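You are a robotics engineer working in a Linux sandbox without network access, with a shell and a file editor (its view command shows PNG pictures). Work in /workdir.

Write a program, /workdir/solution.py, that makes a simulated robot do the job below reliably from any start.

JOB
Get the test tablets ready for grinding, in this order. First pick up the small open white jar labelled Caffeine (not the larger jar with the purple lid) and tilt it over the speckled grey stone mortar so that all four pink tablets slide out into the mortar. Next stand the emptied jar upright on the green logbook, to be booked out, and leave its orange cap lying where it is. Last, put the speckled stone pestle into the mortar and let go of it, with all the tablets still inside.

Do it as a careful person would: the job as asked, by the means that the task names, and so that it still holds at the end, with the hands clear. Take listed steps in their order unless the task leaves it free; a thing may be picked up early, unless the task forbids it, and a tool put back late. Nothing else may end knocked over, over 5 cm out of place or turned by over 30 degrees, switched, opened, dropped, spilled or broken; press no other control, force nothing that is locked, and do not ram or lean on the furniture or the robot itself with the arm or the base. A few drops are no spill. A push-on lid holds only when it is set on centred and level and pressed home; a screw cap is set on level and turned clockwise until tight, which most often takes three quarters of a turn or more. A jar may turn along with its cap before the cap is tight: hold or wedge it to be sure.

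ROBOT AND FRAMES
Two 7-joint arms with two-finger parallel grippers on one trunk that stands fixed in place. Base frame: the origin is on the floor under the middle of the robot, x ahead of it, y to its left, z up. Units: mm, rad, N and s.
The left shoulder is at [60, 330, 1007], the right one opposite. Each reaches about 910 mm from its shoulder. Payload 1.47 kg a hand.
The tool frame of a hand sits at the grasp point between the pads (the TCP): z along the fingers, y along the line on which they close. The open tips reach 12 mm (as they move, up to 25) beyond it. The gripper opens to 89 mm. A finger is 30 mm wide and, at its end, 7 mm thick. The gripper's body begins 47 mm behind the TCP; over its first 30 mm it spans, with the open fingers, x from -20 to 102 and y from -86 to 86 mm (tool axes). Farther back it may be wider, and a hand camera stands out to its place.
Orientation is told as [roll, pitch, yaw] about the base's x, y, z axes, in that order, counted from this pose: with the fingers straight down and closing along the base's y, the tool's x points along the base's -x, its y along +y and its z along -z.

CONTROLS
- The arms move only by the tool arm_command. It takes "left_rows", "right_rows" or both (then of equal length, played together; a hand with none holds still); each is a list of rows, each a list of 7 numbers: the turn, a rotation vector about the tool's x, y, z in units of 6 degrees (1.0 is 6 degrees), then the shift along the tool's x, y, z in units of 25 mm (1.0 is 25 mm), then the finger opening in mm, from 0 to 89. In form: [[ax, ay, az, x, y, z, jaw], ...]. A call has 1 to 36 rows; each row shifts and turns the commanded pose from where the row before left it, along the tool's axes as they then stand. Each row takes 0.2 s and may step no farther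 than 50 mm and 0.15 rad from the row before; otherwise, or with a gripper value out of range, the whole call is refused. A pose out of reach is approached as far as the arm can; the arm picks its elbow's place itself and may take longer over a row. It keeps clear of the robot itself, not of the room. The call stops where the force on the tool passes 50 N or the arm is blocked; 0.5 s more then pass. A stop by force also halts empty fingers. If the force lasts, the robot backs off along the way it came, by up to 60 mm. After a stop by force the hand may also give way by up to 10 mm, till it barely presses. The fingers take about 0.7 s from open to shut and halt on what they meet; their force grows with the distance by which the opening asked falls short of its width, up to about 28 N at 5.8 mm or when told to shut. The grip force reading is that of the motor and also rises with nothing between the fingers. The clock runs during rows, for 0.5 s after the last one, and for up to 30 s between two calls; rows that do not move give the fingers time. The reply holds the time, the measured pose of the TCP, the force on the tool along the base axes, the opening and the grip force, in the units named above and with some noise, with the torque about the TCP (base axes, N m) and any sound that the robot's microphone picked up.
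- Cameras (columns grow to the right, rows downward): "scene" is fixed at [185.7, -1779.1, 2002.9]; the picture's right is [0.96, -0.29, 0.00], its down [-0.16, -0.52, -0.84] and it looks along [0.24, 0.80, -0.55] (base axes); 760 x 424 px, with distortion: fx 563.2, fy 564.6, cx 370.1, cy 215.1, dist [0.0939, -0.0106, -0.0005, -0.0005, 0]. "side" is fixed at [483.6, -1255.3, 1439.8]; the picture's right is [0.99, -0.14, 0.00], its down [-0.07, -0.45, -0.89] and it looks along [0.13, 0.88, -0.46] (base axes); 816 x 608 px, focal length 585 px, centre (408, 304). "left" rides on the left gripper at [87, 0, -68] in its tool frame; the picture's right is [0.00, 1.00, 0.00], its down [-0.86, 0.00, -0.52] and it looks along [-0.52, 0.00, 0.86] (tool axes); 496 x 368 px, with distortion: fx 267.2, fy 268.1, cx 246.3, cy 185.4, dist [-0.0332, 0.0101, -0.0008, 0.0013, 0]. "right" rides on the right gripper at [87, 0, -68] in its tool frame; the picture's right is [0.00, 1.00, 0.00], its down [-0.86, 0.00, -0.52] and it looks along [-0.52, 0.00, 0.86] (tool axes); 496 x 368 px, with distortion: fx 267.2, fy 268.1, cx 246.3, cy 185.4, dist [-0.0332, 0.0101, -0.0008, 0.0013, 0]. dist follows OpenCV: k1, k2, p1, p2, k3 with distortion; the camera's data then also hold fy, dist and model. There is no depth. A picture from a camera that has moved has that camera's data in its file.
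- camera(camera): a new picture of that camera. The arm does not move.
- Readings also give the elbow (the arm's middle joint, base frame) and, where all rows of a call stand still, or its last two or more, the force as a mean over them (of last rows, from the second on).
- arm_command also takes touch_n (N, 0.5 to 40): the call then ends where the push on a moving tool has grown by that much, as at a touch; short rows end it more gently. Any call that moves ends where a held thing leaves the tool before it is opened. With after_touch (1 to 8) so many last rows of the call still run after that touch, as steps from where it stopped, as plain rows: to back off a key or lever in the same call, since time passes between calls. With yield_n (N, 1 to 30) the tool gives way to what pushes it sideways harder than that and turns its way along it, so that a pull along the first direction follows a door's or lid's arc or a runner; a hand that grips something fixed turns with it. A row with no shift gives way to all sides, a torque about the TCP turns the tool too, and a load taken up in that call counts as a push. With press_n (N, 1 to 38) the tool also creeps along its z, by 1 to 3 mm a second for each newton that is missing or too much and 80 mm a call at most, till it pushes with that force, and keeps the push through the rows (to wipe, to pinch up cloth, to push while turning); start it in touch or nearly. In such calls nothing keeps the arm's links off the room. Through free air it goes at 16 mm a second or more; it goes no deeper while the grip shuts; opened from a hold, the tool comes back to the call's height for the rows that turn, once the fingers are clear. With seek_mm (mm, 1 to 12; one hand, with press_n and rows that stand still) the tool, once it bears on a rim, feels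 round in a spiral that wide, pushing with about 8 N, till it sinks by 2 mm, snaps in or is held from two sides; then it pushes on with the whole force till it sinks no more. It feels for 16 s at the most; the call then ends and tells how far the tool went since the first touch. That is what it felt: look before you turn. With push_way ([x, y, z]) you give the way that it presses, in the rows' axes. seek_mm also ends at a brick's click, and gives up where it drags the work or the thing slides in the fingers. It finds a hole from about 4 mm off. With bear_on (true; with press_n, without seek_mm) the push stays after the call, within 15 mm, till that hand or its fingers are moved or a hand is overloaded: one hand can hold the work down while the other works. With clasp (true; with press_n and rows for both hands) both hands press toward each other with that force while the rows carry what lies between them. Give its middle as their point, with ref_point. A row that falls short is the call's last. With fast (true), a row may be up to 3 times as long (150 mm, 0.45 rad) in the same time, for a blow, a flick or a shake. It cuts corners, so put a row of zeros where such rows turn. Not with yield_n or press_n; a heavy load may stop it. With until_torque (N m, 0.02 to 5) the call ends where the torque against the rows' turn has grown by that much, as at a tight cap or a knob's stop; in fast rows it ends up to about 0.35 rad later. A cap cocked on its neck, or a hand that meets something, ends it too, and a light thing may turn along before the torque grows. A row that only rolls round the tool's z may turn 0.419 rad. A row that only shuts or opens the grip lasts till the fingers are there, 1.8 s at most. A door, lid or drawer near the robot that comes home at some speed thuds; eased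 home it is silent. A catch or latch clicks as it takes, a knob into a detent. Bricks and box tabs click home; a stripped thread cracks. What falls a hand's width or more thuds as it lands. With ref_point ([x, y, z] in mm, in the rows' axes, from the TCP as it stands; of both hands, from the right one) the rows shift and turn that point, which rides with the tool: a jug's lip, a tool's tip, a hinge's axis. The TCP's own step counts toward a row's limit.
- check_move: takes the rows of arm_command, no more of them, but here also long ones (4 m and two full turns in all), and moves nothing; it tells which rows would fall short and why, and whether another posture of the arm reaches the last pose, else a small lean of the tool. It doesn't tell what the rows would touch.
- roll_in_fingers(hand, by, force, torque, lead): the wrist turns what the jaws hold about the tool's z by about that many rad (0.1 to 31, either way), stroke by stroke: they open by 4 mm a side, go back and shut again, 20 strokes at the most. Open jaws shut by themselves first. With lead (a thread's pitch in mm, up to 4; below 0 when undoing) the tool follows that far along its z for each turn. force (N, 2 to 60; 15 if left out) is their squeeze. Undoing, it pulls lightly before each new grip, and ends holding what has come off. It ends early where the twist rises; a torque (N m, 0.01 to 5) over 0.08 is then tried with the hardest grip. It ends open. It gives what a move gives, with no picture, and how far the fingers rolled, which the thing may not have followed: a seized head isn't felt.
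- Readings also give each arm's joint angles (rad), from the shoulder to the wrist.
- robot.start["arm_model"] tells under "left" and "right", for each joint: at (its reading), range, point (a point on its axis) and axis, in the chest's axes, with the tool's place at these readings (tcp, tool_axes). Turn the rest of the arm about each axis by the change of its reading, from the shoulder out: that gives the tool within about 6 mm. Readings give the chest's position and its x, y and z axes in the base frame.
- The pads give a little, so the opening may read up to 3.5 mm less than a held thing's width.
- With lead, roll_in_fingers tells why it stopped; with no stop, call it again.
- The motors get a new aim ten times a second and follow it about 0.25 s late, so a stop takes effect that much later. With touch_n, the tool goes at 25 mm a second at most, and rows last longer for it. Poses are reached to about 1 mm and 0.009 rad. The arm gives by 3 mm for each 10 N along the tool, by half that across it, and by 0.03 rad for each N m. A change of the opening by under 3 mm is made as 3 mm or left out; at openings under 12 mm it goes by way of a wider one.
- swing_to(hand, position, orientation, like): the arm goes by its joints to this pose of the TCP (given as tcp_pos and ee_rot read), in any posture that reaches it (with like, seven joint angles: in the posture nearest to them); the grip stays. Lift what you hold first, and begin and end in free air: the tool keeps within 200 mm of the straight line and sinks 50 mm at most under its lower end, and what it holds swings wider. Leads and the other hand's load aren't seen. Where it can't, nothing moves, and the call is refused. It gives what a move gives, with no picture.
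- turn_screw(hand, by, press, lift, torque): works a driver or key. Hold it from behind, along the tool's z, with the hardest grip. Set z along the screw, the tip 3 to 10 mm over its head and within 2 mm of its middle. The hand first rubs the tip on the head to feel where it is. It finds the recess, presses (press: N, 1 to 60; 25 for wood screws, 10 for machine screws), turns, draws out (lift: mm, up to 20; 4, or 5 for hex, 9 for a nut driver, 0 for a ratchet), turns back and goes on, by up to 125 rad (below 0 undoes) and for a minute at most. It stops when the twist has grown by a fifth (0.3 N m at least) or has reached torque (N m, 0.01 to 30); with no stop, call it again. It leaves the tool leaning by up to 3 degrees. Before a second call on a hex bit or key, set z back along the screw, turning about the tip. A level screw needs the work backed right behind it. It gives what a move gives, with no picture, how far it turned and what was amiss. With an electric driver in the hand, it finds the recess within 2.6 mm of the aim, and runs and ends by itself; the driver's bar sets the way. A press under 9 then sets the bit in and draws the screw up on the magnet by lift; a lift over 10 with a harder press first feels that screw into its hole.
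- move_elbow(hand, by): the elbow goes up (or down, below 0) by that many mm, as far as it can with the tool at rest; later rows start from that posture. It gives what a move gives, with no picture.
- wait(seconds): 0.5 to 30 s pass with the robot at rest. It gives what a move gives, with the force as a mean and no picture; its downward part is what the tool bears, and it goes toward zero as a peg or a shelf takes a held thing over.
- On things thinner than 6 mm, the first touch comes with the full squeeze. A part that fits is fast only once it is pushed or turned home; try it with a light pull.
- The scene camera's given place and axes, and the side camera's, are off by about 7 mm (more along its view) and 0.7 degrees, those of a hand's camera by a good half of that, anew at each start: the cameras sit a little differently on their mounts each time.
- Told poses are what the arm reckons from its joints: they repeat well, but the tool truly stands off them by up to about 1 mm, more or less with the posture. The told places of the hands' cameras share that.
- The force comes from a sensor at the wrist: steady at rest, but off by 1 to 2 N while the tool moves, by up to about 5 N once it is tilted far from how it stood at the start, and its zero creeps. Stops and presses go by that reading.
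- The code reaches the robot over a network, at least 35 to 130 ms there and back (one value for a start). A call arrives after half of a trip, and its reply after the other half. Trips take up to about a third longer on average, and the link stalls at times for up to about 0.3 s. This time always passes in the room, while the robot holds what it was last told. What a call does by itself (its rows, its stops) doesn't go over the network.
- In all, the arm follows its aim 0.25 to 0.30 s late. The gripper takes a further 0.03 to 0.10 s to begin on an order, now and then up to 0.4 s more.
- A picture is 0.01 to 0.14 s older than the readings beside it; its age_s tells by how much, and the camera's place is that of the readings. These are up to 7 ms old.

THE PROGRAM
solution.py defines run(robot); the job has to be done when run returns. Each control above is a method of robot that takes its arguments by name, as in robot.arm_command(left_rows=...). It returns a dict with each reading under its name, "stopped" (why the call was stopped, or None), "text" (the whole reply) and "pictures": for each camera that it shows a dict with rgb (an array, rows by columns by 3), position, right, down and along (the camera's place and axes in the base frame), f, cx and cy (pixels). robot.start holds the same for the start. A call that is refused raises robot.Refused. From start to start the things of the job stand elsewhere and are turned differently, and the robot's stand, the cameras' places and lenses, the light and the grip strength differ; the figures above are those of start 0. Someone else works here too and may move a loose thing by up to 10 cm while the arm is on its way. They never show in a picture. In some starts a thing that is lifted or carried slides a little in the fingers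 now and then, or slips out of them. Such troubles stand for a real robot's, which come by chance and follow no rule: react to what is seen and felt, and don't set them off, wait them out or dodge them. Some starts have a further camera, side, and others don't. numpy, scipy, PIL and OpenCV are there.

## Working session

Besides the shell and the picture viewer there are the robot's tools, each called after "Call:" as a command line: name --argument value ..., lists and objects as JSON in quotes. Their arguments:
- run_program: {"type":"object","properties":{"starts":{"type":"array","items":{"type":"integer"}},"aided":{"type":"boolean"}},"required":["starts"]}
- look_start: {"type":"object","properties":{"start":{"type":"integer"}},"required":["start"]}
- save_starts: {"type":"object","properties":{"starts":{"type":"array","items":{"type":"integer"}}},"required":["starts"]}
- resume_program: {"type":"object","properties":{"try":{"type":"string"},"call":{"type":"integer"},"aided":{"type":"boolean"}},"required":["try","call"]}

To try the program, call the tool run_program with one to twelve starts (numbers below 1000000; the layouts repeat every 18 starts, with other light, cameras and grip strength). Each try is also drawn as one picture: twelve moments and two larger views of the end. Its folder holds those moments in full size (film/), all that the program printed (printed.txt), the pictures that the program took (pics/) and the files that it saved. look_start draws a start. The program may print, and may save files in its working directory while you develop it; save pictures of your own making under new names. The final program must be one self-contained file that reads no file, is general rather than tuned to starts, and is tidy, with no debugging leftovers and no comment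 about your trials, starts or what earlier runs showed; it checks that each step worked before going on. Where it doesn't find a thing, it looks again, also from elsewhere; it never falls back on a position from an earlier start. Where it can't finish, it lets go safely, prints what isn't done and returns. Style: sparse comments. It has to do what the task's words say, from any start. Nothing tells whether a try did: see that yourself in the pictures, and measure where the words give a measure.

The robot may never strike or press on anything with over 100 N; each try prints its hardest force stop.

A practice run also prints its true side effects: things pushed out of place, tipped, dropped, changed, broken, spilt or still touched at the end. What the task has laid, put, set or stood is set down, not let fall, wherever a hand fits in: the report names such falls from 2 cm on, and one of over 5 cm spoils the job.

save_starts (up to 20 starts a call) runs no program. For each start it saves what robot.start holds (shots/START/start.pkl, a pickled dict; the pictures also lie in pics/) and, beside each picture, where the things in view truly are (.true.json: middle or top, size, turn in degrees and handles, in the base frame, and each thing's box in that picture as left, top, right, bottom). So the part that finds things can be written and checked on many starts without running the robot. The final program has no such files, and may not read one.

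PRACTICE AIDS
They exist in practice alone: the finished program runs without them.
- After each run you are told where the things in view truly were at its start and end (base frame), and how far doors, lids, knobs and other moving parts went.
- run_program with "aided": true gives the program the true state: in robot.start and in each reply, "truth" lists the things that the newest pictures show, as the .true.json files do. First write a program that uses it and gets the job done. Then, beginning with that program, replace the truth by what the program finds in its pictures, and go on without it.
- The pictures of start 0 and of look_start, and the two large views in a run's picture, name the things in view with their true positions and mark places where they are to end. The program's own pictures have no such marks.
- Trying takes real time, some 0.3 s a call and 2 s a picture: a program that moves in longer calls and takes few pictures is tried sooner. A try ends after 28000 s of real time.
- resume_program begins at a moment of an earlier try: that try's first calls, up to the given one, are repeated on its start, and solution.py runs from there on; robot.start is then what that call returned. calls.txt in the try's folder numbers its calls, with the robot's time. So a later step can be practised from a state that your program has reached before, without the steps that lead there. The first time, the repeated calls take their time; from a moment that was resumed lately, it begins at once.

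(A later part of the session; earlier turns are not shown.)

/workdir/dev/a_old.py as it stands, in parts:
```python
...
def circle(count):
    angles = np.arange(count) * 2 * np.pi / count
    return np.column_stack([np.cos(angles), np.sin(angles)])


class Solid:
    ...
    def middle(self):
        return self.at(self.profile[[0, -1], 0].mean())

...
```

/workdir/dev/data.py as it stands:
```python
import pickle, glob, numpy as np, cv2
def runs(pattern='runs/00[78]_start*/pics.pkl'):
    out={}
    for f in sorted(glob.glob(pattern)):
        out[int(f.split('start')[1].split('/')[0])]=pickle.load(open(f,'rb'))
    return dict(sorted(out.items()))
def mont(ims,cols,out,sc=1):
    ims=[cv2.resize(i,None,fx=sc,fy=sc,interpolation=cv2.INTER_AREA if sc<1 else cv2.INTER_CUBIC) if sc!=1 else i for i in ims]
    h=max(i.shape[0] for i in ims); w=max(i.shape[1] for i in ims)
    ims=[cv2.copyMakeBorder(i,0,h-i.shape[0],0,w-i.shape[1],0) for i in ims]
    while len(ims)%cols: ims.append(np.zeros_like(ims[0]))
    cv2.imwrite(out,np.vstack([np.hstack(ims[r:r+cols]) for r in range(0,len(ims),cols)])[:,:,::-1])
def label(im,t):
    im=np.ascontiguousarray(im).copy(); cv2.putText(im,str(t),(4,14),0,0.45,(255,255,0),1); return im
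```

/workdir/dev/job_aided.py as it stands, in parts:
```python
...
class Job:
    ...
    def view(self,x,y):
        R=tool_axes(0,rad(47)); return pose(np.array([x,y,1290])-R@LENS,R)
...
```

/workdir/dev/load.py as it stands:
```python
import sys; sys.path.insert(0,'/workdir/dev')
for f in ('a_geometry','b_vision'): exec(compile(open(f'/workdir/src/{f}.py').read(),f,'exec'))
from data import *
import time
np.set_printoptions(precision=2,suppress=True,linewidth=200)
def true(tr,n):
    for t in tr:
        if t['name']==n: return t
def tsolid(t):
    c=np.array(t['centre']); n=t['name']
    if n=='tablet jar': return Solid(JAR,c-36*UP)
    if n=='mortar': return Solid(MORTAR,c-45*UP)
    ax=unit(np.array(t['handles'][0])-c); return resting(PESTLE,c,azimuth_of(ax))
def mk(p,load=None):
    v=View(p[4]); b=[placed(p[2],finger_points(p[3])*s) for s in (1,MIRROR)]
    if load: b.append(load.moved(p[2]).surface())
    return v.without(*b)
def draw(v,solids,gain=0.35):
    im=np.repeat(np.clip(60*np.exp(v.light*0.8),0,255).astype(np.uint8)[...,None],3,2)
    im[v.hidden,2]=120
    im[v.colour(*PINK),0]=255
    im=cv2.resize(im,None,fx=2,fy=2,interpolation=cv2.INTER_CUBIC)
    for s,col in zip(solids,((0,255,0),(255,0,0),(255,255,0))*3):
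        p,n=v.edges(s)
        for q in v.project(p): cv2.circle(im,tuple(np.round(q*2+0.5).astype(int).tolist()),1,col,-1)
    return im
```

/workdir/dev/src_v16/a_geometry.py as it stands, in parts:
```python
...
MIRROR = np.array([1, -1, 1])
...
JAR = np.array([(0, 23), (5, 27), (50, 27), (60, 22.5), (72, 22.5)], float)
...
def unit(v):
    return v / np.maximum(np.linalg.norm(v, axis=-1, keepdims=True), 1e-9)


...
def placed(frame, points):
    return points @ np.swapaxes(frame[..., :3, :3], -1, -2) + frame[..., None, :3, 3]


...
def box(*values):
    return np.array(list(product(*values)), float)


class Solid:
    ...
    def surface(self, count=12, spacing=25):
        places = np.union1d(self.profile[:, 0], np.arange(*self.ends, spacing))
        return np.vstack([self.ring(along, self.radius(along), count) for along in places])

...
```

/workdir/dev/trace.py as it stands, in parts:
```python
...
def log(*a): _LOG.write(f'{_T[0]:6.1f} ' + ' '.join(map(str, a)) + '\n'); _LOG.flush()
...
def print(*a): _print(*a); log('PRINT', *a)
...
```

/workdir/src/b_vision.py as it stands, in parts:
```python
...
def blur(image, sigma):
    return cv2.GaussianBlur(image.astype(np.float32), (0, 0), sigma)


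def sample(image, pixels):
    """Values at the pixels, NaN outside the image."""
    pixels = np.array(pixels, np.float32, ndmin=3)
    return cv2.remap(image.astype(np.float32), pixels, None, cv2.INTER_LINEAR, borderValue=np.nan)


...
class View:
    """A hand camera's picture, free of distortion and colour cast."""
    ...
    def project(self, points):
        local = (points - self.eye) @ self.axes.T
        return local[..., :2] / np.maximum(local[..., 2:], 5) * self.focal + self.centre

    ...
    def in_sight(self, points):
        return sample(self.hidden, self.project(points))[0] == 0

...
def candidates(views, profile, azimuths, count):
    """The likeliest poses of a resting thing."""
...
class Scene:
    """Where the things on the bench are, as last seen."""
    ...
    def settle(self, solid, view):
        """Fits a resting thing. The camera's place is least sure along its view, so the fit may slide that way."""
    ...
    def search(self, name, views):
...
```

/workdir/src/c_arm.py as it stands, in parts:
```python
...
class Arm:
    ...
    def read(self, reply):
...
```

Call:
run_program --starts '[37,38,39,40,41,42,43,44,45,46,47,48]' --aided true

```text
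start 37: the program ran to its end; ended at 184 s after 114 calls; force stops 0; side effects: none; picture: runs/020_start37/film.png
truly, at the start (base frame, mm): tablet jar middle [668.0, -172.0, 886.0], turned 11.0 degrees; mortar middle [647.0, 0.0, 895.0], turned 55.0 degrees; sample logbook middle [616.0, -503.0, 856.0], turned 170.0 degrees; pestle middle [728.0, 268.0, 869.0], turned 159.0 degrees
truly, at the end (base frame, mm): tablet jar middle [617.0, -505.0, 899.0], turned -34.0 degrees; mortar middle [647.0, 0.0, 895.0], turned 55.0 degrees; tablet middle [670.0, -7.0, 877.0], turned 12.0 degrees; tablet middle [659.0, -18.0, 877.0], turned -29.0 degrees; sample logbook middle [616.0, -503.0, 856.0], turned 170.0 degrees; pestle middle [641.0, -23.0, 932.0], turned 84.0 degrees
truly, parts that move: prep bench fifth drawer slides from 0 (shut) to 380 (open) mm: 0 at the start, 0 to 0 on the way, 0 at the end; prep bench fourth drawer slides from 0 (shut) to 380 (open) mm: 0 at the start, 0 to 0 on the way, 0 at the end; prep bench sixth top drawer slides from 0 (shut) to 380 (open) mm: 0 at the start, 0 to 0 on the way, 0 at the end; prep bench sixth medium drawer slides from 0 (shut) to 380 (open) mm: 0 at the start, 0 to 0 on the way, 0 at the end; prep bench third top drawer slides from 0 (shut) to 380 (open) mm: 0 at the start, 0 to 0 on the way, 0 at the end
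Done.

start 38: the program ran to its end; ended at 528 s after 228 calls; force stops 0; side effects: tablet jar tipped; tablet jar was dropped, not set down; picture: runs/020_start38/film.png
truly, at the start (base frame, mm): tablet jar middle [577.0, -156.0, 886.0], turned 104.0 degrees; mortar middle [623.0, -19.0, 895.0], turned 113.0 degrees; tablet middle [579.0, -168.0, 857.0], turned 179.0 degrees; tablet middle [589.0, -154.0, 857.0], turned -141.0 degrees; sample logbook middle [645.0, -463.0, 856.0], turned 25.0 degrees; pestle middle [705.0, 169.0, 869.0], turned 95.0 degrees
truly, at the end (base frame, mm): tablet jar middle [454.0, -239.0, 26.0], turned 115.0 degrees; mortar middle [623.0, -19.0, 895.0], turned 113.0 degrees; tablet middle [623.0, -48.0, 877.0], turned 142.0 degrees; tablet middle [632.0, -26.0, 877.0], turned -7.0 degrees; tablet middle [602.0, -17.0, 882.0], turned 109.0 degrees; tablet middle [608.0, -43.0, 881.0], turned 150.0 degrees; sample logbook middle [645.0, -463.0, 856.0], turned 25.0 degrees; pestle middle [705.0, 169.0, 869.0], turned 95.0 degrees; bench towel middle [679.0, 628.0, 851.0], its own corners [[558.0, 779.0, 852.0], [567.0, 481.0, 852.0], [790.0, 481.0, 851.0], [782.0, 779.0, 851.0]], 100% lying open
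truly, parts that move: prep bench fifth drawer slides from 0 (shut) to 380 (open) mm: 0 at the start, 0 to 0 on the way, 0 at the end; prep bench fourth drawer slides from 0 (shut) to 380 (open) mm: 0 at the start, 0 to 0 on the way, 0 at the end
Setback: the jar is held too badly to stand it on the logbook.
Setback: the right hand cannot get at the jar.
Setback: the right hand cannot get at the jar.
Setback: the right hand cannot get at the jar.
Setback: the right hand cannot get at the jar.
Setback: the right hand cannot get at the jar.
Setback: the right hand cannot get at the jar.
Setback: the right hand cannot get at the jar.
Setback: the right hand cannot get at the jar.
Setback: the right hand cannot get at the jar.
Setback: the right hand cannot get at the jar.
Setback: the right hand cannot get at the jar.
Setback: the right hand cannot get at the jar.
Setback: the right hand cannot get at the jar.
Not done: the jar does not stand on the logbook; the pestle is not in the mortar.

start 39: the program ran to its end; ended at 162 s after 95 calls; force stops 0; side effects: none; picture: runs/020_start39/film.png
truly, at the start (base frame, mm): tablet jar middle [538.0, -191.0, 886.0], turned -46.0 degrees; mortar middle [550.0, 25.0, 895.0], turned 10.0 degrees; sample logbook middle [592.0, -378.0, 856.0], turned 88.0 degrees; pestle middle [530.0, 360.0, 869.0], turned -87.0 degrees
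truly, at the end (base frame, mm): tablet jar middle [596.0, -375.0, 899.0], turned -58.0 degrees; mortar middle [550.0, 25.0, 895.0], turned 10.0 degrees; sample logbook middle [592.0, -378.0, 856.0], turned 88.0 degrees; pestle middle [547.0, -3.0, 939.0], turned 78.0 degrees; bench towel middle [629.0, 678.0, 851.0], its own corners [[508.0, 829.0, 852.0], [517.0, 531.0, 852.0], [740.0, 532.0, 851.0], [732.0, 829.0, 851.0]], 100% lying open
truly, parts that move: prep bench fifth drawer slides from 0 (shut) to 380 (open) mm: 0 at the start, 0 to 0 on the way, 0 at the end; prep bench fourth drawer slides from 0 (shut) to 380 (open) mm: 0 at the start, 0 to 0 on the way, 0 at the end; prep bench third top drawer slides from 0 (shut) to 380 (open) mm: 0 at the start, 0 to 0 on the way, 0 at the end
Done.

start 40: the program ran to its end; ended at 161 s after 107 calls; force stops 0; side effects: none; picture: runs/020_start40/film.png
truly, at the start (base frame, mm): tablet jar middle [548.0, 10.0, 886.0], turned -150.0 degrees; mortar middle [675.0, 187.0, 895.0], turned -159.0 degrees; sample logbook middle [681.0, -364.0, 856.0], turned -18.0 degrees; pestle middle [619.0, 412.0, 869.0], turned 19.0 degrees
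truly, at the end (base frame, mm): tablet jar middle [679.0, -366.0, 899.0], turned -171.0 degrees; mortar middle [675.0, 187.0, 895.0], turned -159.0 degrees; tablet middle [692.0, 204.0, 877.0], turned 110.0 degrees; tablet middle [653.0, 171.0, 877.0], turned 128.0 degrees; tablet middle [677.0, 217.0, 877.0], turned 126.0 degrees; sample logbook middle [681.0, -364.0, 856.0], turned -18.0 degrees; pestle middle [691.0, 164.0, 938.0], turned 121.0 degrees; bench towel middle [629.0, 678.0, 851.0], its own corners [[508.0, 829.0, 852.0], [517.0, 531.0, 852.0], [740.0, 531.0, 851.0], [732.0, 829.0, 851.0]], 100% lying open
truly, parts that move: prep bench fourth drawer slides from 0 (shut) to 380 (open) mm: 0 at the start, 0 to 0 on the way, 0 at the end; prep bench fifth drawer slides from 0 (shut) to 380 (open) mm: 0 at the start, 0 to 0 on the way, 0 at the end; prep bench sixth top drawer slides from 0 (shut) to 380 (open) mm: 0 at the start, 0 to 0 on the way, 0 at the end; prep bench third top drawer slides from 0 (shut) to 380 (open) mm: 0 at the start, 0 to 0 on the way, 0 at the end; prep bench third medium drawer slides from 0 (shut) to 380 (open) mm: 0 at the start, 0 to 0 on the way, 0 at the end
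Done.

start 41: the program ran to its end; ended at 185 s after 129 calls; force stops 0; side effects: none; picture: runs/020_start41/film.png
truly, at the start (base frame, mm): tablet jar middle [580.0, -206.0, 886.0], turned 168.0 degrees; mortar middle [722.0, 33.0, 895.0], turned -13.0 degrees; sample logbook middle [648.0, -490.0, 856.0], turned 171.0 degrees; pestle middle [706.0, 316.0, 869.0], turned 162.0 degrees
truly, at the end (base frame, mm): tablet jar middle [646.0, -498.0, 899.0], turned 119.0 degrees; mortar middle [722.0, 33.0, 895.0], turned -13.0 degrees; tablet middle [749.0, 28.0, 877.0], turned 92.0 degrees; tablet middle [733.0, 61.0, 877.0], turned -13.0 degrees; tablet middle [701.0, 26.0, 877.0], turned 32.0 degrees; sample logbook middle [648.0, -490.0, 856.0], turned 171.0 degrees; pestle middle [727.0, 5.0, 933.0], turned 105.0 degrees
truly, parts that move: prep bench fifth drawer slides from 0 (shut) to 380 (open) mm: 0 at the start, 0 to 0 on the way, 0 at the end; prep bench fourth drawer slides from 0 (shut) to 380 (open) mm: 0 at the start, 0 to 0 on the way, 0 at the end; prep bench sixth top drawer slides from 0 (shut) to 380 (open) mm: 0 at the start, 0 to 0 on the way, 0 at the end; prep bench sixth medium drawer slides from 0 (shut) to 380 (open) mm: 0 at the start, 0 to 0 on the way, 0 at the end
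Done.

start 42: the program ran to its end; ended at 169 s after 95 calls; force stops 0; side effects: none; picture: runs/020_start42/film.png
truly, at the start (base frame, mm): tablet jar middle [690.0, -18.0, 886.0], turned -9.0 degrees; mortar middle [642.0, 111.0, 895.0], turned 107.0 degrees; sample logbook middle [792.0, -319.0, 856.0], turned -3.0 degrees; pestle middle [640.0, 308.0, 869.0], turned -66.0 degrees
truly, at the end (base frame, mm): tablet jar middle [791.0, -316.0, 899.0], turned -40.0 degrees; mortar middle [642.0, 111.0, 895.0], turned 107.0 degrees; tablet middle [618.0, 124.0, 877.0], turned -43.0 degrees; tablet middle [624.0, 93.0, 877.0], turned 118.0 degrees; sample logbook middle [792.0, -319.0, 856.0], turned -3.0 degrees; pestle middle [648.0, 86.0, 937.0], turned 100.0 degrees
truly, parts that move: prep bench fifth drawer slides from 0 (shut) to 380 (open) mm: 0 at the start, 0 to 0 on the way, 0 at the end; prep bench fourth drawer slides from 0 (shut) to 380 (open) mm: 0 at the start, 0 to 0 on the way, 0 at the end; prep bench third top drawer slides from 0 (shut) to 380 (open) mm: 0 at the start, 0 to 0 on the way, 0 at the end
Done.

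start 43: the program ran to its end; ended at 158 s after 97 calls; force stops 0; side effects: none; picture: runs/020_start43/film.png
truly, at the start (base frame, mm): tablet jar middle [587.0, -296.0, 886.0], turned -111.0 degrees; mortar middle [636.0, -57.0, 895.0], turned 145.0 degrees; sample logbook middle [576.0, -476.0, 856.0], turned -168.0 degrees; pestle middle [589.0, 221.0, 869.0], turned -140.0 degrees
truly, at the end (base frame, mm): tablet jar middle [573.0, -480.0, 899.0], turned -119.0 degrees; mortar middle [636.0, -57.0, 895.0], turned 145.0 degrees; tablet middle [646.0, -60.0, 877.0], turned 80.0 degrees; tablet middle [661.0, -41.0, 882.0], turned 98.0 degrees; tablet middle [650.0, -46.0, 877.0], turned 12.0 degrees; sample logbook middle [576.0, -476.0, 856.0], turned -168.0 degrees; pestle middle [627.0, -79.0, 936.0], turned 87.0 degrees; bench towel middle [629.0, 628.0, 851.0], its own corners [[508.0, 779.0, 852.0], [517.0, 481.0, 852.0], [740.0, 481.0, 851.0], [732.0, 779.0, 851.0]], 100% lying open; tablet jar cap middle [720.0, -360.0, 858.0], turned -90.0 degrees
Done.

start 44: the program ran to its end; ended at 478 s after 197 calls; force stops 0; side effects: none; picture: runs/020_start44/film.png
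truly, at the start (base frame, mm): tablet jar middle [582.0, -350.0, 886.0], turned -69.0 degrees; mortar middle [612.0, -57.0, 895.0], turned -50.0 degrees; sample logbook middle [639.0, -570.0, 856.0], turned 68.0 degrees; pestle middle [613.0, 301.0, 869.0], turned 101.0 degrees
truly, at the end (base frame, mm): tablet jar middle [582.0, -350.0, 886.0], turned -69.0 degrees; mortar middle [612.0, -57.0, 895.0], turned -50.0 degrees; tablet middle [594.0, -347.0, 857.0], turned -34.0 degrees; sample logbook middle [639.0, -570.0, 856.0], turned 68.0 degrees; pestle middle [613.0, 301.0, 869.0], turned 101.0 degrees; bench towel middle [679.0, 628.0, 851.0], its own corners [[558.0, 779.0, 852.0], [567.0, 481.0, 852.0], [790.0, 481.0, 851.0], [782.0, 779.0, 851.0]], 100% lying open
Setback: the right hand cannot get at the jar.
Setback: the right hand cannot get at the jar.
Setback: the right hand cannot get at the jar.
Setback: the right hand cannot get at the jar.
Setback: the right hand cannot get at the jar.
Setback: the right hand cannot get at the jar.
Setback: the right hand cannot get at the jar.
Setback: the right hand cannot get at the jar.
Setback: the right hand cannot get at the jar.
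Setback: the right hand cannot get at the jar.
Setback: the right hand cannot get at the jar.
Setback: the right hand cannot get at the jar.
Setback: the right hand cannot get at the jar.
Setback: the right hand cannot get at the jar.
Not done: the tablets are not all in the mortar; the jar does not stand on the logbook; the pestle is not in the mortar.

start 45: the program ran to its end; ended at 179 s after 113 calls; force stops 0; side effects: none; picture: runs/020_start45/film.png
truly, at the start (base frame, mm): tablet jar middle [713.0, -197.0, 886.0], turned 52.0 degrees; mortar middle [725.0, 14.0, 895.0], turned 78.0 degrees; sample logbook middle [690.0, -548.0, 856.0], turned 46.0 degrees; pestle middle [757.0, 405.0, 869.0], turned -147.0 degrees
truly, at the end (base frame, mm): tablet jar middle [694.0, -547.0, 899.0], turned 34.0 degrees; mortar middle [725.0, 13.0, 895.0], turned 79.0 degrees; tablet middle [745.0, 4.0, 881.0], turned -162.0 degrees; tablet middle [749.0, -5.0, 881.0], turned -166.0 degrees; sample logbook middle [690.0, -548.0, 856.0], turned 46.0 degrees; pestle middle [737.0, -6.0, 935.0], turned 108.0 degrees
truly, parts that move: prep bench fifth drawer slides from 0 (shut) to 380 (open) mm: 0 at the start, 0 to 0 on the way, 0 at the end; prep bench fourth drawer slides from 0 (shut) to 380 (open) mm: 0 at the start, 0 to 0 on the way, 0 at the end; prep bench sixth top drawer slides from 0 (shut) to 380 (open) mm: 0 at the start, 0 to 0 on the way, 0 at the end; prep bench sixth medium drawer slides from 0 (shut) to 380 (open) mm: 0 at the start, 0 to 0 on the way, 0 at the end; prep bench third top drawer slides from 0 (shut) to 380 (open) mm: 0 at the start, 0 to 0 on the way, 0 at the end
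Done.

start 46: the program ran to its end; ended at 158 s after 91 calls; force stops 0; side effects: none; picture: runs/020_start46/film.png
truly, at the start (base frame, mm): tablet jar middle [604.0, -158.0, 886.0], turned 97.0 degrees; mortar middle [614.0, -14.0, 895.0], turned 107.0 degrees; sample logbook middle [631.0, -453.0, 856.0], turned 93.0 degrees; pestle middle [731.0, 250.0, 869.0], turned -46.0 degrees
truly, at the end (base frame, mm): tablet jar middle [633.0, -451.0, 899.0], turned 61.0 degrees; mortar middle [614.0, -14.0, 895.0], turned 107.0 degrees; tablet middle [627.0, -40.0, 882.0], turned -19.0 degrees; tablet middle [639.0, -7.0, 877.0], turned 136.0 degrees; sample logbook middle [631.0, -453.0, 856.0], turned 93.0 degrees; pestle middle [621.0, -33.0, 934.0], turned 108.0 degrees
truly, parts that move: prep bench fifth drawer slides from 0 (shut) to 380 (open) mm: 0 at the start, 0 to 0 on the way, 0 at the end; prep bench fourth drawer slides from 0 (shut) to 380 (open) mm: 0 at the start, 0 to 0 on the way, 0 at the end; prep bench sixth top drawer slides from 0 (shut) to 380 (open) mm: 0 at the start, 0 to 0 on the way, 0 at the end; prep bench third top drawer slides from 0 (shut) to 380 (open) mm: 0 at the start, 0 to 0 on the way, 0 at the end
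Done.

start 47: the program ran to its end; ended at 573 s after 313 calls; force stops 0; side effects: none; picture: runs/020_start47/film.png
truly, at the start (base frame, mm): tablet jar middle [814.0, -438.0, 886.0], turned -114.0 degrees; mortar middle [672.0, -14.0, 895.0], turned -177.0 degrees; tablet middle [820.0, -427.0, 857.0], turned -39.0 degrees; tablet middle [803.0, -432.0, 857.0], turned 1.0 degrees; sample logbook middle [636.0, -528.0, 856.0], turned -172.0 degrees; pestle middle [641.0, 232.0, 869.0], turned -122.0 degrees
truly, at the end (base frame, mm): tablet jar middle [637.0, -519.0, 899.0], turned -112.0 degrees; mortar middle [673.0, -13.0, 895.0], turned -175.0 degrees; tablet middle [674.0, -13.0, 877.0], turned -8.0 degrees; tablet middle [701.0, -11.0, 877.0], turned -166.0 degrees; tablet middle [695.0, -33.0, 877.0], turned 85.0 degrees; tablet middle [642.0, -16.0, 877.0], turned 0.0 degrees; sample logbook middle [636.0, -528.0, 856.0], turned -172.0 degrees; pestle middle [638.0, 72.0, 869.0], turned 28.0 degrees
Setback: the load did not come to rest where it should.
Setback: the load did not come to rest where it should.
Setback: the load did not come to rest where it should.
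Setback: the left hand cannot get at the pestle.
Setback: the left hand cannot get at the pestle.
Setback: the left hand cannot get at the pestle.
Setback: the left hand cannot get at the pestle.
Setback: the left hand cannot get at the pestle.
Setback: the left hand cannot get at the pestle.
Setback: the left hand cannot get at the pestle.
Setback: the left hand cannot get at the pestle.
Setback: the left hand cannot get at the pestle.
Setback: the left hand cannot get at the pestle.
Setback: the left hand cannot get at the pestle.
Not done: the pestle is not in the mortar.

start 48: the program ran to its end; ended at 168 s after 105 calls; force stops 0; side effects: none; picture: runs/020_start48/film.png
truly, at the start (base frame, mm): tablet jar middle [851.0, -112.0, 886.0], turned -101.0 degrees; mortar middle [632.0, 107.0, 895.0], turned 173.0 degrees; sample logbook middle [734.0, -382.0, 856.0], turned 76.0 degrees; pestle middle [718.0, 360.0, 869.0], turned 175.0 degrees
truly, at the end (base frame, mm): tablet jar middle [736.0, -378.0, 899.0], turned -107.0 degrees; mortar middle [632.0, 107.0, 895.0], turned 173.0 degrees; tablet middle [661.0, 104.0, 882.0], turned -139.0 degrees; sample logbook middle [734.0, -382.0, 856.0], turned 76.0 degrees; pestle middle [630.0, 88.0, 934.0], turned 88.0 degrees
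Done.
```

```bash
cd /workdir && cat > dev/l2.sh <<'E'
#!/bin/sh
# compact log between two times
awk -v a=$2 -v b=$3 '$1+0>=a && $1+0<=b' runs/$1/log.txt | grep -v "   fit\| pic \|reaches\|swing_to" | sed 's/\] \[[-0-9. ]*\] gap/] gap/; s/arm_command/cmd/; s/\[0\. 0\. 1\.\]//; s/\[[0-9.]*s\]$//; s/stopped in row/stop/; s/the force on the tool changed by as much.*/touch/; s/  */ /g; s/err \[[^]]*\]//; s/survey ([^)]*) -> None/survey/; s/measure_grip/grip/; s/ \. -> None//; s/ right / R /; s/ left / L /; s/\. / /g; s/\.0,/,/g' | cut -c1-${4:-135}
E
chmod +x dev/l2.sh; grep -n "PRINT" runs/020_start38/log.txt | head -2; dev/l2.sh 020_start38 60 125 | head -50; echo; dev/l2.sh 020_start44 15 45 250 | head -8
```

```text
73:  78.1 PRINT Setback: the jar is held too badly to stand it on the logbook.
97: 127.2 PRINT Setback: the right hand cannot get at the jar.
 66.6 #36 cmd R 36 [617 -26 994.] gap 51.3 F [-0.2, 1.1, 0.3] heard: thud
 67.7 #37 cmd R 2 [612 -30 994.] gap 51.3 F [-0.2, 1.1, 0.4] 
 69.1 #38 wait R 0 [612 -30 994.] gap 51.3 F [-0.1, 1.1, 0.4] 
 76.4 #39 cmd R 33 [ 618 -23 1017.] gap 50.7 F [-0.4, 0.8, 0.4] 
 78.1 #40 cmd R 4 [ 547 -93 1018.] gap 50.7 F [-0.5, 0.3, 0.1] 
 78.1 grip R along 32 pitch 8 rise 42 mid [ 545 -96 1027.]  TRUE [545, -95, 1027.0] 45 
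 78.1 inspect R -> (0 4) 
 78.1 PRINT Setback: the jar is held too badly to stand it on the logbook.
 78.1 rate 80 finite 0 min inf
 86.0 #42 cmd R 31 [546 -94 880.] gap 50.7 F [-1, 0.3, 0.7] stop 30 (right hand): touch
 88.4 #43 cmd R 7 [ 527 -114 884.] gap 50.7 F [-0.4, 0.9, 0.6] 
 89.5 #44 cmd R 1 [ 527 -114 883.] gap 70.8 F [-0.3, 1, 0.8] heard: thud
 91.9 #45 cmd R 9 [ 463 -176 1103.] gap 70.8 F [-0.2, 1, 0.5] 
 91.9 let_go R 850.00 inf -> S([ 522 -120 888.] [0.02 0.03 1 ]) 
 92.8 #46 cmd L 1 [ 433 450 1181.] gap 88.8 F [1.7, -0.2, -0.3] 
 93.9 #47 cmd R 1 [ 463 -175 1103.] gap 88.8 F [-0.3, 1.3, 0.6] 
 111.1 find_book  0.30 -> True [ 648 -458 863.] 
 111.1 survey big jar [894 -98 892.] cap [ 814 -216 858.] mortar [624 -17 895.] jar [992 442 877.][-0 1 0.] pestle [710 172 867.][ 0.1 

 18.2 find_book  0.30 -> True [ 638 -560 863.] 
 18.2 survey big jar [ 842 -288 892.] cap [ 764 -404 858.] mortar [610 -55 895.] jar [988 448 877.][0.3 1 0 ] pestle [614 298 867.][ 0.2 -1 -0 ] edge 546.0 book [ 638 -560 863.] 
 33.4 #14 cmd R 1 [ 563 -40 1181.] gap 73.9 F [-0.2, 0.1, -0.9] 
 33.4 rate 168 finite 0 min inf
 33.4 PRINT Setback: the R hand cannot get at the jar.
 34.7 #15 cmd L 1 [ 433 450 1181.] gap 88.7 F [-1.8, 1.3, -0.9] 
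 35.7 #16 cmd R 1 [ 563 -40 1181.] gap 88.7 F [-0.3, 0, -0.7] 
```

```bash
cd /workdir && cat > dev/w3.py <<'E'
exec(open('/workdir/dev/load.py').read())
P=pickle.load(open(f'runs/{sys.argv[1]}/pics.pkl','rb')); k=int(sys.argv[2])
V=[mk(p) for p in P[k:k+5]]
S=Scene(V); print({n:t.middle.round() for n,t in S.things.items()})
for az in ([None],Scene.LYING):
  for g in candidates(V,JAR,az,5):
    seeing=[v for v in V if v.in_sight(g.surface()).mean()>0.5]; seeing.sort(key=lambda v:np.linalg.norm(g.middle-v.eye))
    print(g.middle.round(),g.axis.round(1),[round(S.settle(g,v)[1],2) for v in seeing[:3]])
mont([P[k+i][4]['rgb'] for i in (0,3,1)],3,'v/a.png',0.8)
E
python3 dev/w3.py 020_start44 0; dev/l2.sh 020_start47 135 215 | grep -v "rate\|drift" | head -40
```

```text
{'big jar': array([ 842., -288.,  892.]), 'cap': array([ 764., -404.,  858.]), 'mortar': array([610., -55., 895.]), 'jar': array([988., 448., 877.]), 'pestle': array([614., 298., 867.])}
[ 788. -846.  886.] [0. 0. 1.] [np.float32(0.05)]
[942. 414. 886.] [0. 0. 1.] [np.float32(0.05), np.float32(0.01)]
[582. 556. 886.] [0. 0. 1.] [np.float32(0.06)]
[ 788. -812.  886.] [0. 0. 1.] [np.float32(0.07)]
[ 530. -800.  886.] [0. 0. 1.] []
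[840. 294. 877.] [0. 1. 0.] [np.float32(0.51), np.float32(0.56), np.float32(0.27)]
[840. 294. 877.] [-0. -1.  0.] [np.float32(0.55), np.float32(0.51), np.float32(0.13)]
[ 520. -862.  877.] [0. 1. 0.] [np.float32(0.46)]
[ 520. -862.  877.] [-0. -1.  0.] [np.float32(0.42)]
[982. 438. 877.] [0. 1. 0.] [np.float32(0.48), np.float32(0.58)]
[982. 438. 877.] [-0. -1.  0.] [np.float32(0.39), np.float32(0.27)]
[516. 714. 877.] [0. 1. 0.] [np.float32(0.46)]
[516. 714. 877.] [-0. -1.  0.] [np.float32(0.3)]
[596. 502. 877.] [0. 1. 0.] [np.float32(0.42), np.float32(0.44)]
[596. 502. 877.] [-0. -1.  0.] [np.float32(0.43), np.float32(0.12)]
 137.6 #98 cmd L 3 [635 233 876.] gap 52.0 F [-0.2, 0, 0.3] 
 139.7 #100 cmd L 1 [636 233 878.] gap 30.4 F [-0.7, 0.1, 2.7] 
 141.1 #102 cmd L 3 [636 233 893.] gap 30.4 F [-0.4, 0.1, -3.3] 
 141.1 grip L along 62 pitch -0 rise -3 mid [632 227 882.]  TRUE [638, 235, 885.0] 1 
 150.5 #105 cmd L 24 [ 709 133 1039.] gap 30.4 F [0.3, -1.3, -2.5] 
 150.5 grip L along 62 pitch -0 rise 62 mid [ 712 127 1028.]  TRUE [713, 125, 1038.0] 65 
 150.5 carry L [668.5 -6.5 980 ] 1.08 -> (.) 
 150.5 grip L along 63 pitch -7 rise 55 mid [ 713 128 1026.]  TRUE [713, 125, 1038.0] 65 
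 159.3 #109 cmd L 25 [ 675 -13 1052.] gap 30.4 F [0.4, -1.4, -1.6] 
 159.3 grip L along 63 pitch 13 rise 82 mid [ 677 -32 1042.]  TRUE [676, -22, 1052.0] 72 
 159.3 carry L [674.5 -3.5 990 ] 1.08 -> (.) 
 166.6 #112 cmd L 22 [ 678 -6 1055.] gap 30.4 F [0.1, -0.4, -2.0] 
 166.6 grip L along 64 pitch 15 rise 63 mid [ 680 -21 1038.]  TRUE [680, -14, 1052.0] 51 
 166.6 carry L [674.5 -3.5 990 ] 1.08 -> (.) 
 170.7 #114 cmd L 22 [678 -7 998.] gap 30.4 F [0.1, -1.5, -1.1] stop 14 (left hand): touch
 170.7 grip L along 65 pitch 12 rise 61 mid [680 -23 979.]  TRUE [679, -16, 994.0] 48 
 172.6 #116 cmd L 11 [678 -7 998.] gap 30.4 F [0.1, -1.3, -0.5] stop 3 (left hand): touch
 172.6 grip L along 66 pitch 7 rise 56 mid [680 -20 976.]  TRUE [680, -17, 993.0] 43 
 174.6 #118 cmd L 11 [677 -9 995.] gap 30.4 F [1.2, -2.7, -1.3] stop 3 (left hand): touch
 174.6 grip L along 64 pitch 1 rise 51 mid [680 -23 972.]  TRUE [680, -20, 989.0] 39 
 174.6 PRINT Setback: the load did not come to rest where it should.
 182.2 #121 cmd L 24 [710 136 930.] gap 30.4 F [-0.4, 0, -3.0] 
 182.2 grip L along 65 pitch 5 rise 1 mid [705 144 906.]  TRUE [710, 134, 917.0] 15 
 182.2 carry L [680 191.52 904.97] -0.04 -> (.) 
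 186.0 #123 cmd L 11 [709 138 878.] gap 30.0 F [-0.4, 0.2, -2.9] 
 186.8 #124 cmd L 1 [709 138 878.] gap 30.0 F [-0.4, 0.3, -3.4] 
 186.8 PRINT Setback: the load did not come to rest where it should.
 193.5 #126 cmd L 23 [644 139 927.] gap 30.0 F [-0.6, 0.1, -3.4] 
 193.5 grip L along 67 pitch 18 rise 10 mid [646 145 903.]  TRUE [643, 137, 919.0] 3 
 193.5 carry L [680 195.51 904.97] -0.04 -> (.) 
 196.4 #128 cmd L 8 [644 139 887.] gap 30.0 F [-0.4, -0.2, -3.5] 
 197.2 #129 cmd L 1 [644 139 888.] gap 30.0 F [-0.5, 0.1, -3.4] 
 197.2 PRINT Setback: the load did not come to rest where it should.
 204.4 #131 cmd L 23 [631 145 925.] gap 30.0 F [-0.2, -0.6, -3.7] 
 204.4 grip L along 66 pitch 14 rise -6 mid [639 154 906.]  TRUE [631, 145, 916.0] 16 
 204.4 carry L [680 191.36 904.97] -0.04 -> (.) 
 208.0 #133 cmd L 10 [631 145 879.] gap 30.0 F [0.2, -0.5, -2.5] stop 10 (left hand): touch
 209.0 #134 cmd L 1 [631 145 879.] gap 47.2 F [-0.2, -0.4, -0.6] 
 211.4 #135 cmd L 9 [ 608 125 1118.] gap 47.2 F [-0.1, -0.5, -0.6] 
 211.4 let_go L 850.00 25 -> S([639 155 860.] [-0.74 -0.66 -0.11]) 
```

View /workdir/v/a.png

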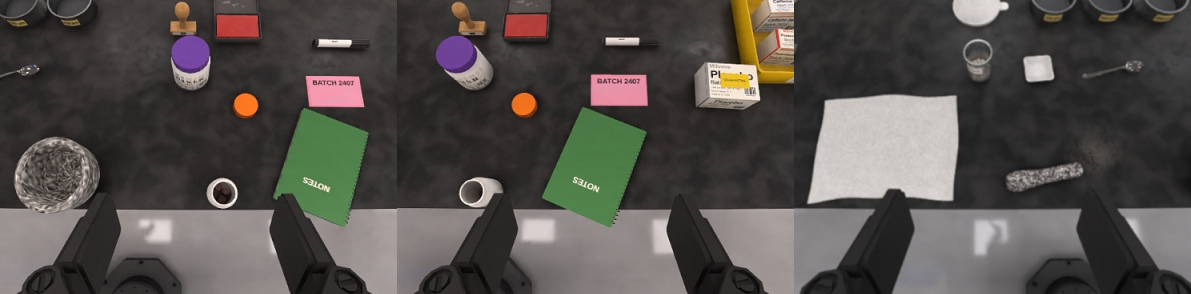

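```bash
cd /workdir && grep "measure_grip left" runs/020_start47/log.txt | head -1 | cut -c1-140; grep -A3 "pic .* left put_pestle" runs/020_start47/log.txt | grep " fit\| pic" | awk '{printf "%s ", ($2=="fit")?$3:"|"$4}' | cut -c1-400; echo; python3 - <<'E'
exec(open('/workdir/dev/load.py').read())
P=pickle.load(open('runs/020_start47/pics.pkl','rb'))
ks=[i for i,p in enumerate(P) if p[0].startswith('put_pestle')]
print([(i,P[i][0][11:]) for i in ks[:12]])
mont([label(P[i][4]['rgb'],i) for i in (ks[3],ks[5],ks[7],ks[8])],2,'v/a.png',1)
E
```

```text
 141.1 measure_grip left . -> None along 62 pitch -0 rise -3 mid [632. 227. 882.] err [-3.  1.  1.] TRUE [638.0, 235.0, 885.0] 1 [0.7s]
|38 0.85 |39 0.76 |40 0.55 |41 0.49 |42 0.48 0.45 0.41 |43 0.39 0.36 0.39 |44 0.39 0.45 0.36 |45 0.42 0.47 0.41 |46 0.48 0.50 0.40 |47 0.47 0.47 0.43 |48 0.47 0.44 0.40 |49 0.50 0.49 0.43 |58 0.81 |59 0.77 |60 0.05 |61 0.15 0.54 0.87 

[(38, 'pick_up/reach_round/drift'), (39, 'pick_up/reach_round/drift'), (40, 'pick_up/reach_round/drift'), (41, 'pick_up'), (42, 'pick_up'), (43, 'carry/convey'), (44, 'find_again/drift'), (45, 'carry/convey'), (46, 'carry/convey'), (47, 'let_go'), (48, 'let_go'), (49, 'let_go')]
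```

View /workdir/v/a.png

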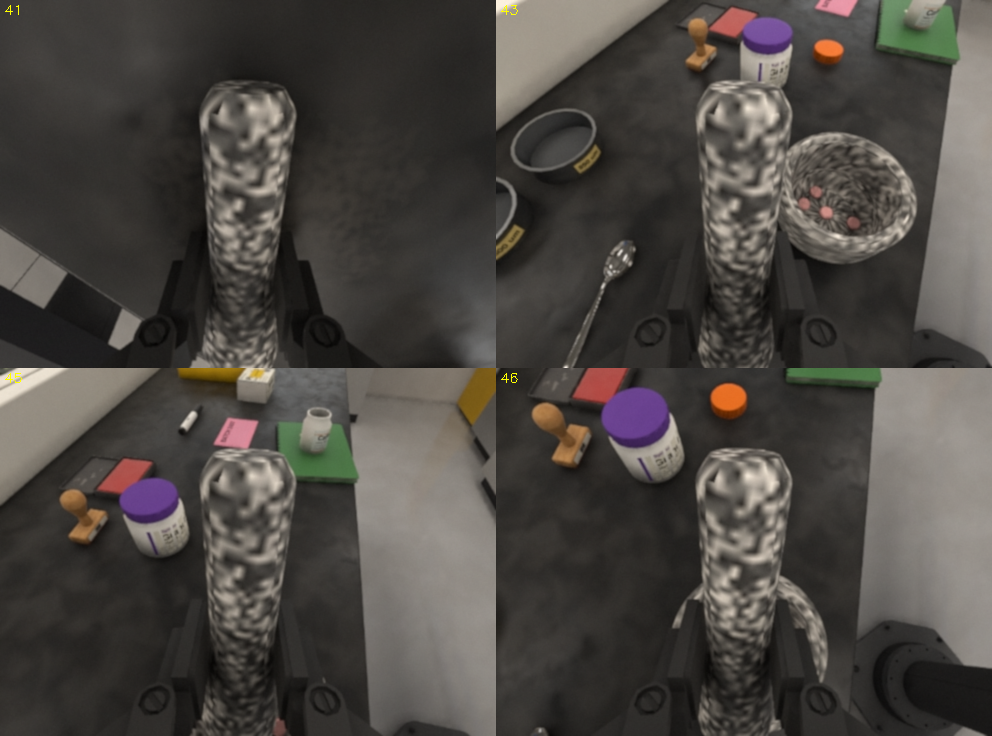

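```bash
cd /workdir && cat > dev/errs.py <<'E'
import sys,glob,re,numpy as np
np.set_printoptions(precision=0,suppress=True)
for pat in sys.argv[1:]:
  for d in sorted(glob.glob(f'runs/{pat}_start*')):
    T=open(d+'/log.txt').read(); o=[]
    for h,n in (('right','jar 0.35'),('right','mortar'),('left','pestle 0.35'),('left','mortar')):
        m=re.search(rf'drift {h} {n} -> \S+ S\(\[(.*?)\] \[.*?\]\)TRUE \[(.*?)\]',T)
        o.append(str((np.array(m.group(1).split(),float)-np.array(m.group(2).split(','),float))[:2]) if m else '-')
    g=re.findall(r'measure_grip left .*along (\S+) pitch (\S+)',T); gap=re.search(r'left 1 .* gap ([23]\d\.\d)',T)
    print(d[5:],*[f'{x:10}' for x in o],gap and gap.group(1),' '.join(p for a,p in g[:6]))
E
python3 dev/errs.py 018 019 020
```

```text
018_start21 [-4.  3.]  [-3. -1.]  [4. 1.]    [-3. -2.]  28.4 12 9 9 11
018_start23 [-5.  0.]  [-4. -1.]  [ 2. -1.]  [ -2. -11.] 27.2 -5 -9 -7 -8 -9 -13
018_start24 [-3.  5.]  [-5.  3.]  [-1. -4.]  [3. 5.]    28.7 10 7 6 12
018_start25 [-4.  4.]  [-7.  2.]  [2. 7.]    [ 7. -4.]  27.5 8 8 8 12 12
018_start26 [ 5. -2.]  [4. 3.]    [ 0. -2.]  [ 1. -2.]  28.1 11 17 19 15 11
018_start28 [-4. -5.]  [ 2. -6.]  [ 2. -2.]  [0. 2.]    29.2 19 19 16 19
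018_start31 [-4. -7.]  [ 4. -5.]  [ 2. -1.]  [ 0. -3.]  28.1 -7 -10 -10 -9
018_start32 [2. 2.]    [1. 1.]    [1. 5.]    [ 3. -2.]  27.7 10 11 16 15
018_start34 [-2. -2.]  [-2. -5.]  [-2.  1.]  [4. 2.]    28.8 -6 -5 -5 -6 -4
018_start35 [ 1. -1.]  [5. 0.]    [ 3. -1.]  [0. 2.]    28.9 9 9 10 14
019_start36 [ 1. -4.]  [ 2. -3.]  [4. 2.]    [-1.  4.]  30.0 10 7 6 7
020_start37 [4. 0.]    [5. 1.]    [-3.  0.]  [2. 1.]    28.9 -8 -9 -9 3 5
020_start38 [0. 1.]    [0. 0.]    -          -          None 
020_start39 [3. 3.]    [2. 6.]    [0. 0.]    [3. 2.]    28.4 10 7 6 8
020_start40 [ 2. -2.]  [ 1. -3.]  [ 1. -1.]  [ 2. -1.]  28.8 3 4 2 4
020_start41 [-3. -6.]  [-3. -7.]  [-4. -3.]  [-2.  0.]  29.2 -4 -4 -4 -4
020_start42 [-3.  8.]  [-5.  6.]  [2. 4.]    [ 1. -5.]  28.4 9 10 16 13 12
020_start43 [-2. -4.]  [ 0. -5.]  [4. 2.]    [ -8. -11.] 26.8 8 8 8 8
020_start44 -          -          -          -          None 
020_start45 [-5. -3.]  [-4. -6.]  [ 1. -3.]  [1. 0.]    28.8 -3 -3 -0 -0
020_start46 [ 2. -2.]  [1. 0.]    [6. 2.]    [-4. -3.]  28.8 17 16 18 17
020_start47 [6. 7.]    [-3.  7.]  [-7. -6.]  [ 2. 10.]  30.4 -0 -0 -7 13 15 12
020_start48 [-3.  1.]  [-2.  0.]  [-2.  0.]  [ 2. -3.]  28.3 -5 -4 -7 -1 0
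```

```bash
cd /workdir && cat > dev/c1.py <<'E'
exec(open('/workdir/dev/load.py').read())
import json
ims=[]
for f in sorted(glob.glob('shots/*/start.pkl')):
    S=pickle.load(open(f,'rb'))
    for h in ('left','right'):
        v=View(S['pictures'][h]); ims.append((f,h,v,S['pictures'][h]['rgb']))
print(len(ims))
mont([cv2.resize(ims[k][3][150:],None,fx=1.2,fy=1.2) for k in (0,1,6,13)],2,'v/a.png',1)
E
python3 dev/c1.py
```

```text
36
```

View /workdir/v/a.png

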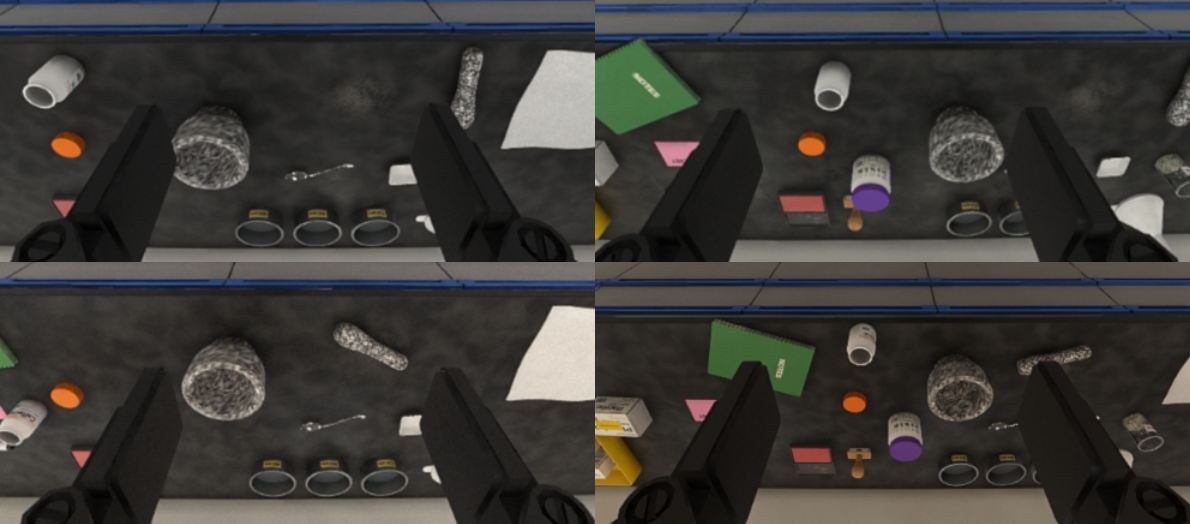

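```bash
cd /workdir && cat > dev/c2.py <<'E'
exec(open('/workdir/dev/load.py').read())
import re
for d in sorted(glob.glob('runs/020_start*'))[3:]+sorted(glob.glob('runs/018_start2[356]')):
    P=pickle.load(open(d+'/pics.pkl','rb')); o=[]
    for h,ks in (('right',(0,3,4)),('left',(1,2))):
        p=P[ks[0]]; v=View(p[4]); loc=(v.eye-p[2][:3,3])@p[2][:3,:3]; ax=v.axes@p[2][:3,:3]
        im=np.max([View(P[k][4]).light for k in ks],0); row=im[300]; dark=blur(im,1)[300]<0.3
        e=np.flatnonzero(np.diff(dark.astype(int)))
        o.append(f'{loc.round(1)} {np.degrees(ax[2]).round(1)} {((e+.5-v.centre[0])/v.focal[0]*100).round(1)}')
    print(d[-7:],*o)
E
python3 dev/c2.py | sed 's/  */ /g' | cut -c1-200
```

```text
start40 [ 87.9 -0.7 -66.6] [-29.7 -0. 49. ] [-61.7 -36.6 39. 64.4] [ 86.3 -0.3 -68.1] [-29.6 -0. 49.1] [-68.8 -41.5 38.6 65.6]
start41 [ 86.5 1.2 -67.6] [-29.7 0. 49. ] [-61.3 -36.2 42. 68.2] [ 86.6 -0.2 -67.5] [-29.7 0. 49. ] [-57.9 -34.4 40.5 65.2]
start42 [ 87.1 -2.2 -67.5] [-29.6 0.1 49.1] [-69.9 -43. 33.8 57.7] [ 86.1 0.5 -67.6] [-29.6 -0. 49.1] [-62.1 -36.6 42.4 69.7]
start43 [ 86. 0.4 -68.3] [-29.6 -0. 49.1] [-60.2 -35.1 41.2 67.1] [ 87.1 0.1 -67.7] [-29.6 -0.1 49. ] [-71. -41.8 42.4 72.3]
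start44 [ 87.5 1.2 -66.9] [-29.7 -0. 49. ] [-61.7 -37.7 35.3 58.5] [ 86.6 -0.2 -67.7] [-29.6 -0. 49.1] [-64.7 -38.1 42. 69.3]
start45 [ 87.7 0.3 -66.8] [-29.5 0.1 49.1] [-62.4 -38.1 39.4 64.1] [ 86.3 -0.1 -67.7] [-29.6 0. 49.1] [-59.8 -35.9 39.7 64.8]
start46 [ 85. 0.2 -67.9] [-29.6 0.1 49. ] [-59.4 -35.5 40.5 65.6] [ 86.2 0.2 -67. ] [-29.7 0.1 49. ] [-55.7 -32.5 43.5 70.1]
start47 [ 87.5 -0.8 -66.9] [-29.6 0.1 49.1] [-76.6 -47.1 34.1 60. ] [ 86.5 -0.3 -67.7] [-29.6 0. 49.1] [-62.8 -39.6 35.3 57.7]
start48 [ 85.4 0.6 -68.5] [-29.7 0. 49. ] [-68.8 -41.5 38.2 64.4] [ 87. 0.4 -67.6] [-29.6 0.1 49. ] [-64.3 -38.5 39.7 65.9]
start23 [ 85.4 -0.3 -68.7] [-29.7 0. 49. ] [-61.3 -37. 38.6 62.6] [ 85.8 0.1 -67.2] [-29.7 -0. 49. ] [-72.2 -42.2 41.2 70.8]
start25 [ 85.4 0.4 -68.7] [-29.7 -0.1 49. ] [-62.8 -38.1 37.1 61.5] [ 87.5 -0.2 -67.5] [-29.6 -0. 49. ] [-71.8 -43.7 36. 62.2]
start26 [ 86.3 1.6 -67.8] [-29.6 -0. 49.1] [-65.8 -39.2 40.5 67.4] [ 86.5 -0.2 -67.4] [-29.6 -0. 49.1] [-66.2 -40. 39.7 65.9]
```

```bash
cd /workdir && cat > dev/c3.py <<'E'
exec(open('/workdir/dev/load.py').read())
OUT=np.array([(-15,44.5,-22),(-15,44.5,12),(15,44.5,12),(15,51.5,12),(15,51.5,-20)],float)
def calib(view,light,tool,OUT=OUT):
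    pts=[];nrm=[]
    for side in (1,MIRROR):
        c=placed(tool,OUT*side); px=view.project(c)
        for a,b,pa,pb in zip(c,c[1:],px,px[1:]):
            n=unit((pb-pa)[::-1]*[1,-1]); n*=np.sign(n@(pa-px.mean(0)))
            pts.append(a+np.linspace(.12,.88,10)[:,None]*(b-a)); nrm.append(np.tile(n,(10,1)))
    pts=np.vstack(pts); nrm=np.vstack(nrm); err=np.zeros(3)
    for reach in (12,4,1.5):
        trials=err+box(*[np.linspace(-reach,reach,11)]*3); w=max(reach/3,1.5); L=blur(light,0.4*w)
        px=view.project(pts-(trials@tool[:3,:3].T)[:,None])
        sc=np.nan_to_num(np.tanh((sample(L,px+w*nrm)-sample(L,px-w*nrm))/0.5)).mean(1)
        err=trials[np.argmax(sc)]
    return err,sc.max(),view.project(pts-tool[:3,:3]@err)
if __name__=='__main__':
  R=[];ims=[];D={}
  for d in sorted(glob.glob('runs/020_start*'))+sorted(glob.glob('runs/018_start*')):
    P=pickle.load(open(d+'/pics.pkl','rb'))
    for h,ks in (('right',(0,3,4)),('left',(1,2))):
        V=[View(P[k][4]) for k in ks]; L=np.mean([v.light for v in V],0)
        e,s,px=calib(V[0],L,P[ks[0]][2]); R.append([*e,s]); D[d,h]=e
        im=np.repeat(np.clip(70*np.exp(L*0.8),0,255).astype(np.uint8)[...,None],3,2); im=cv2.resize(im,None,fx=2.4,fy=2.4,interpolation=cv2.INTER_CUBIC)
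        for q in px: cv2.circle(im,tuple(np.round(q*2.4+.7).astype(int).tolist()),1,(255,0,0),-1)
        ims.append(im[540:])
  R=np.array(R); print(R.mean(0),R.std(0),R.min(0),R.max(0)); pickle.dump(D,open('v/cal.pkl','wb'))
  mont([ims[0],ims[21]],1,'v/a.png')
E
python3 dev/c3.py
```

```text
[-0.13 -0.24  0.7   0.59] [3.55 3.18 3.76 0.08] [-8.   -7.2  -7.8   0.39] [5.9  7.5  9.1  0.81]
```

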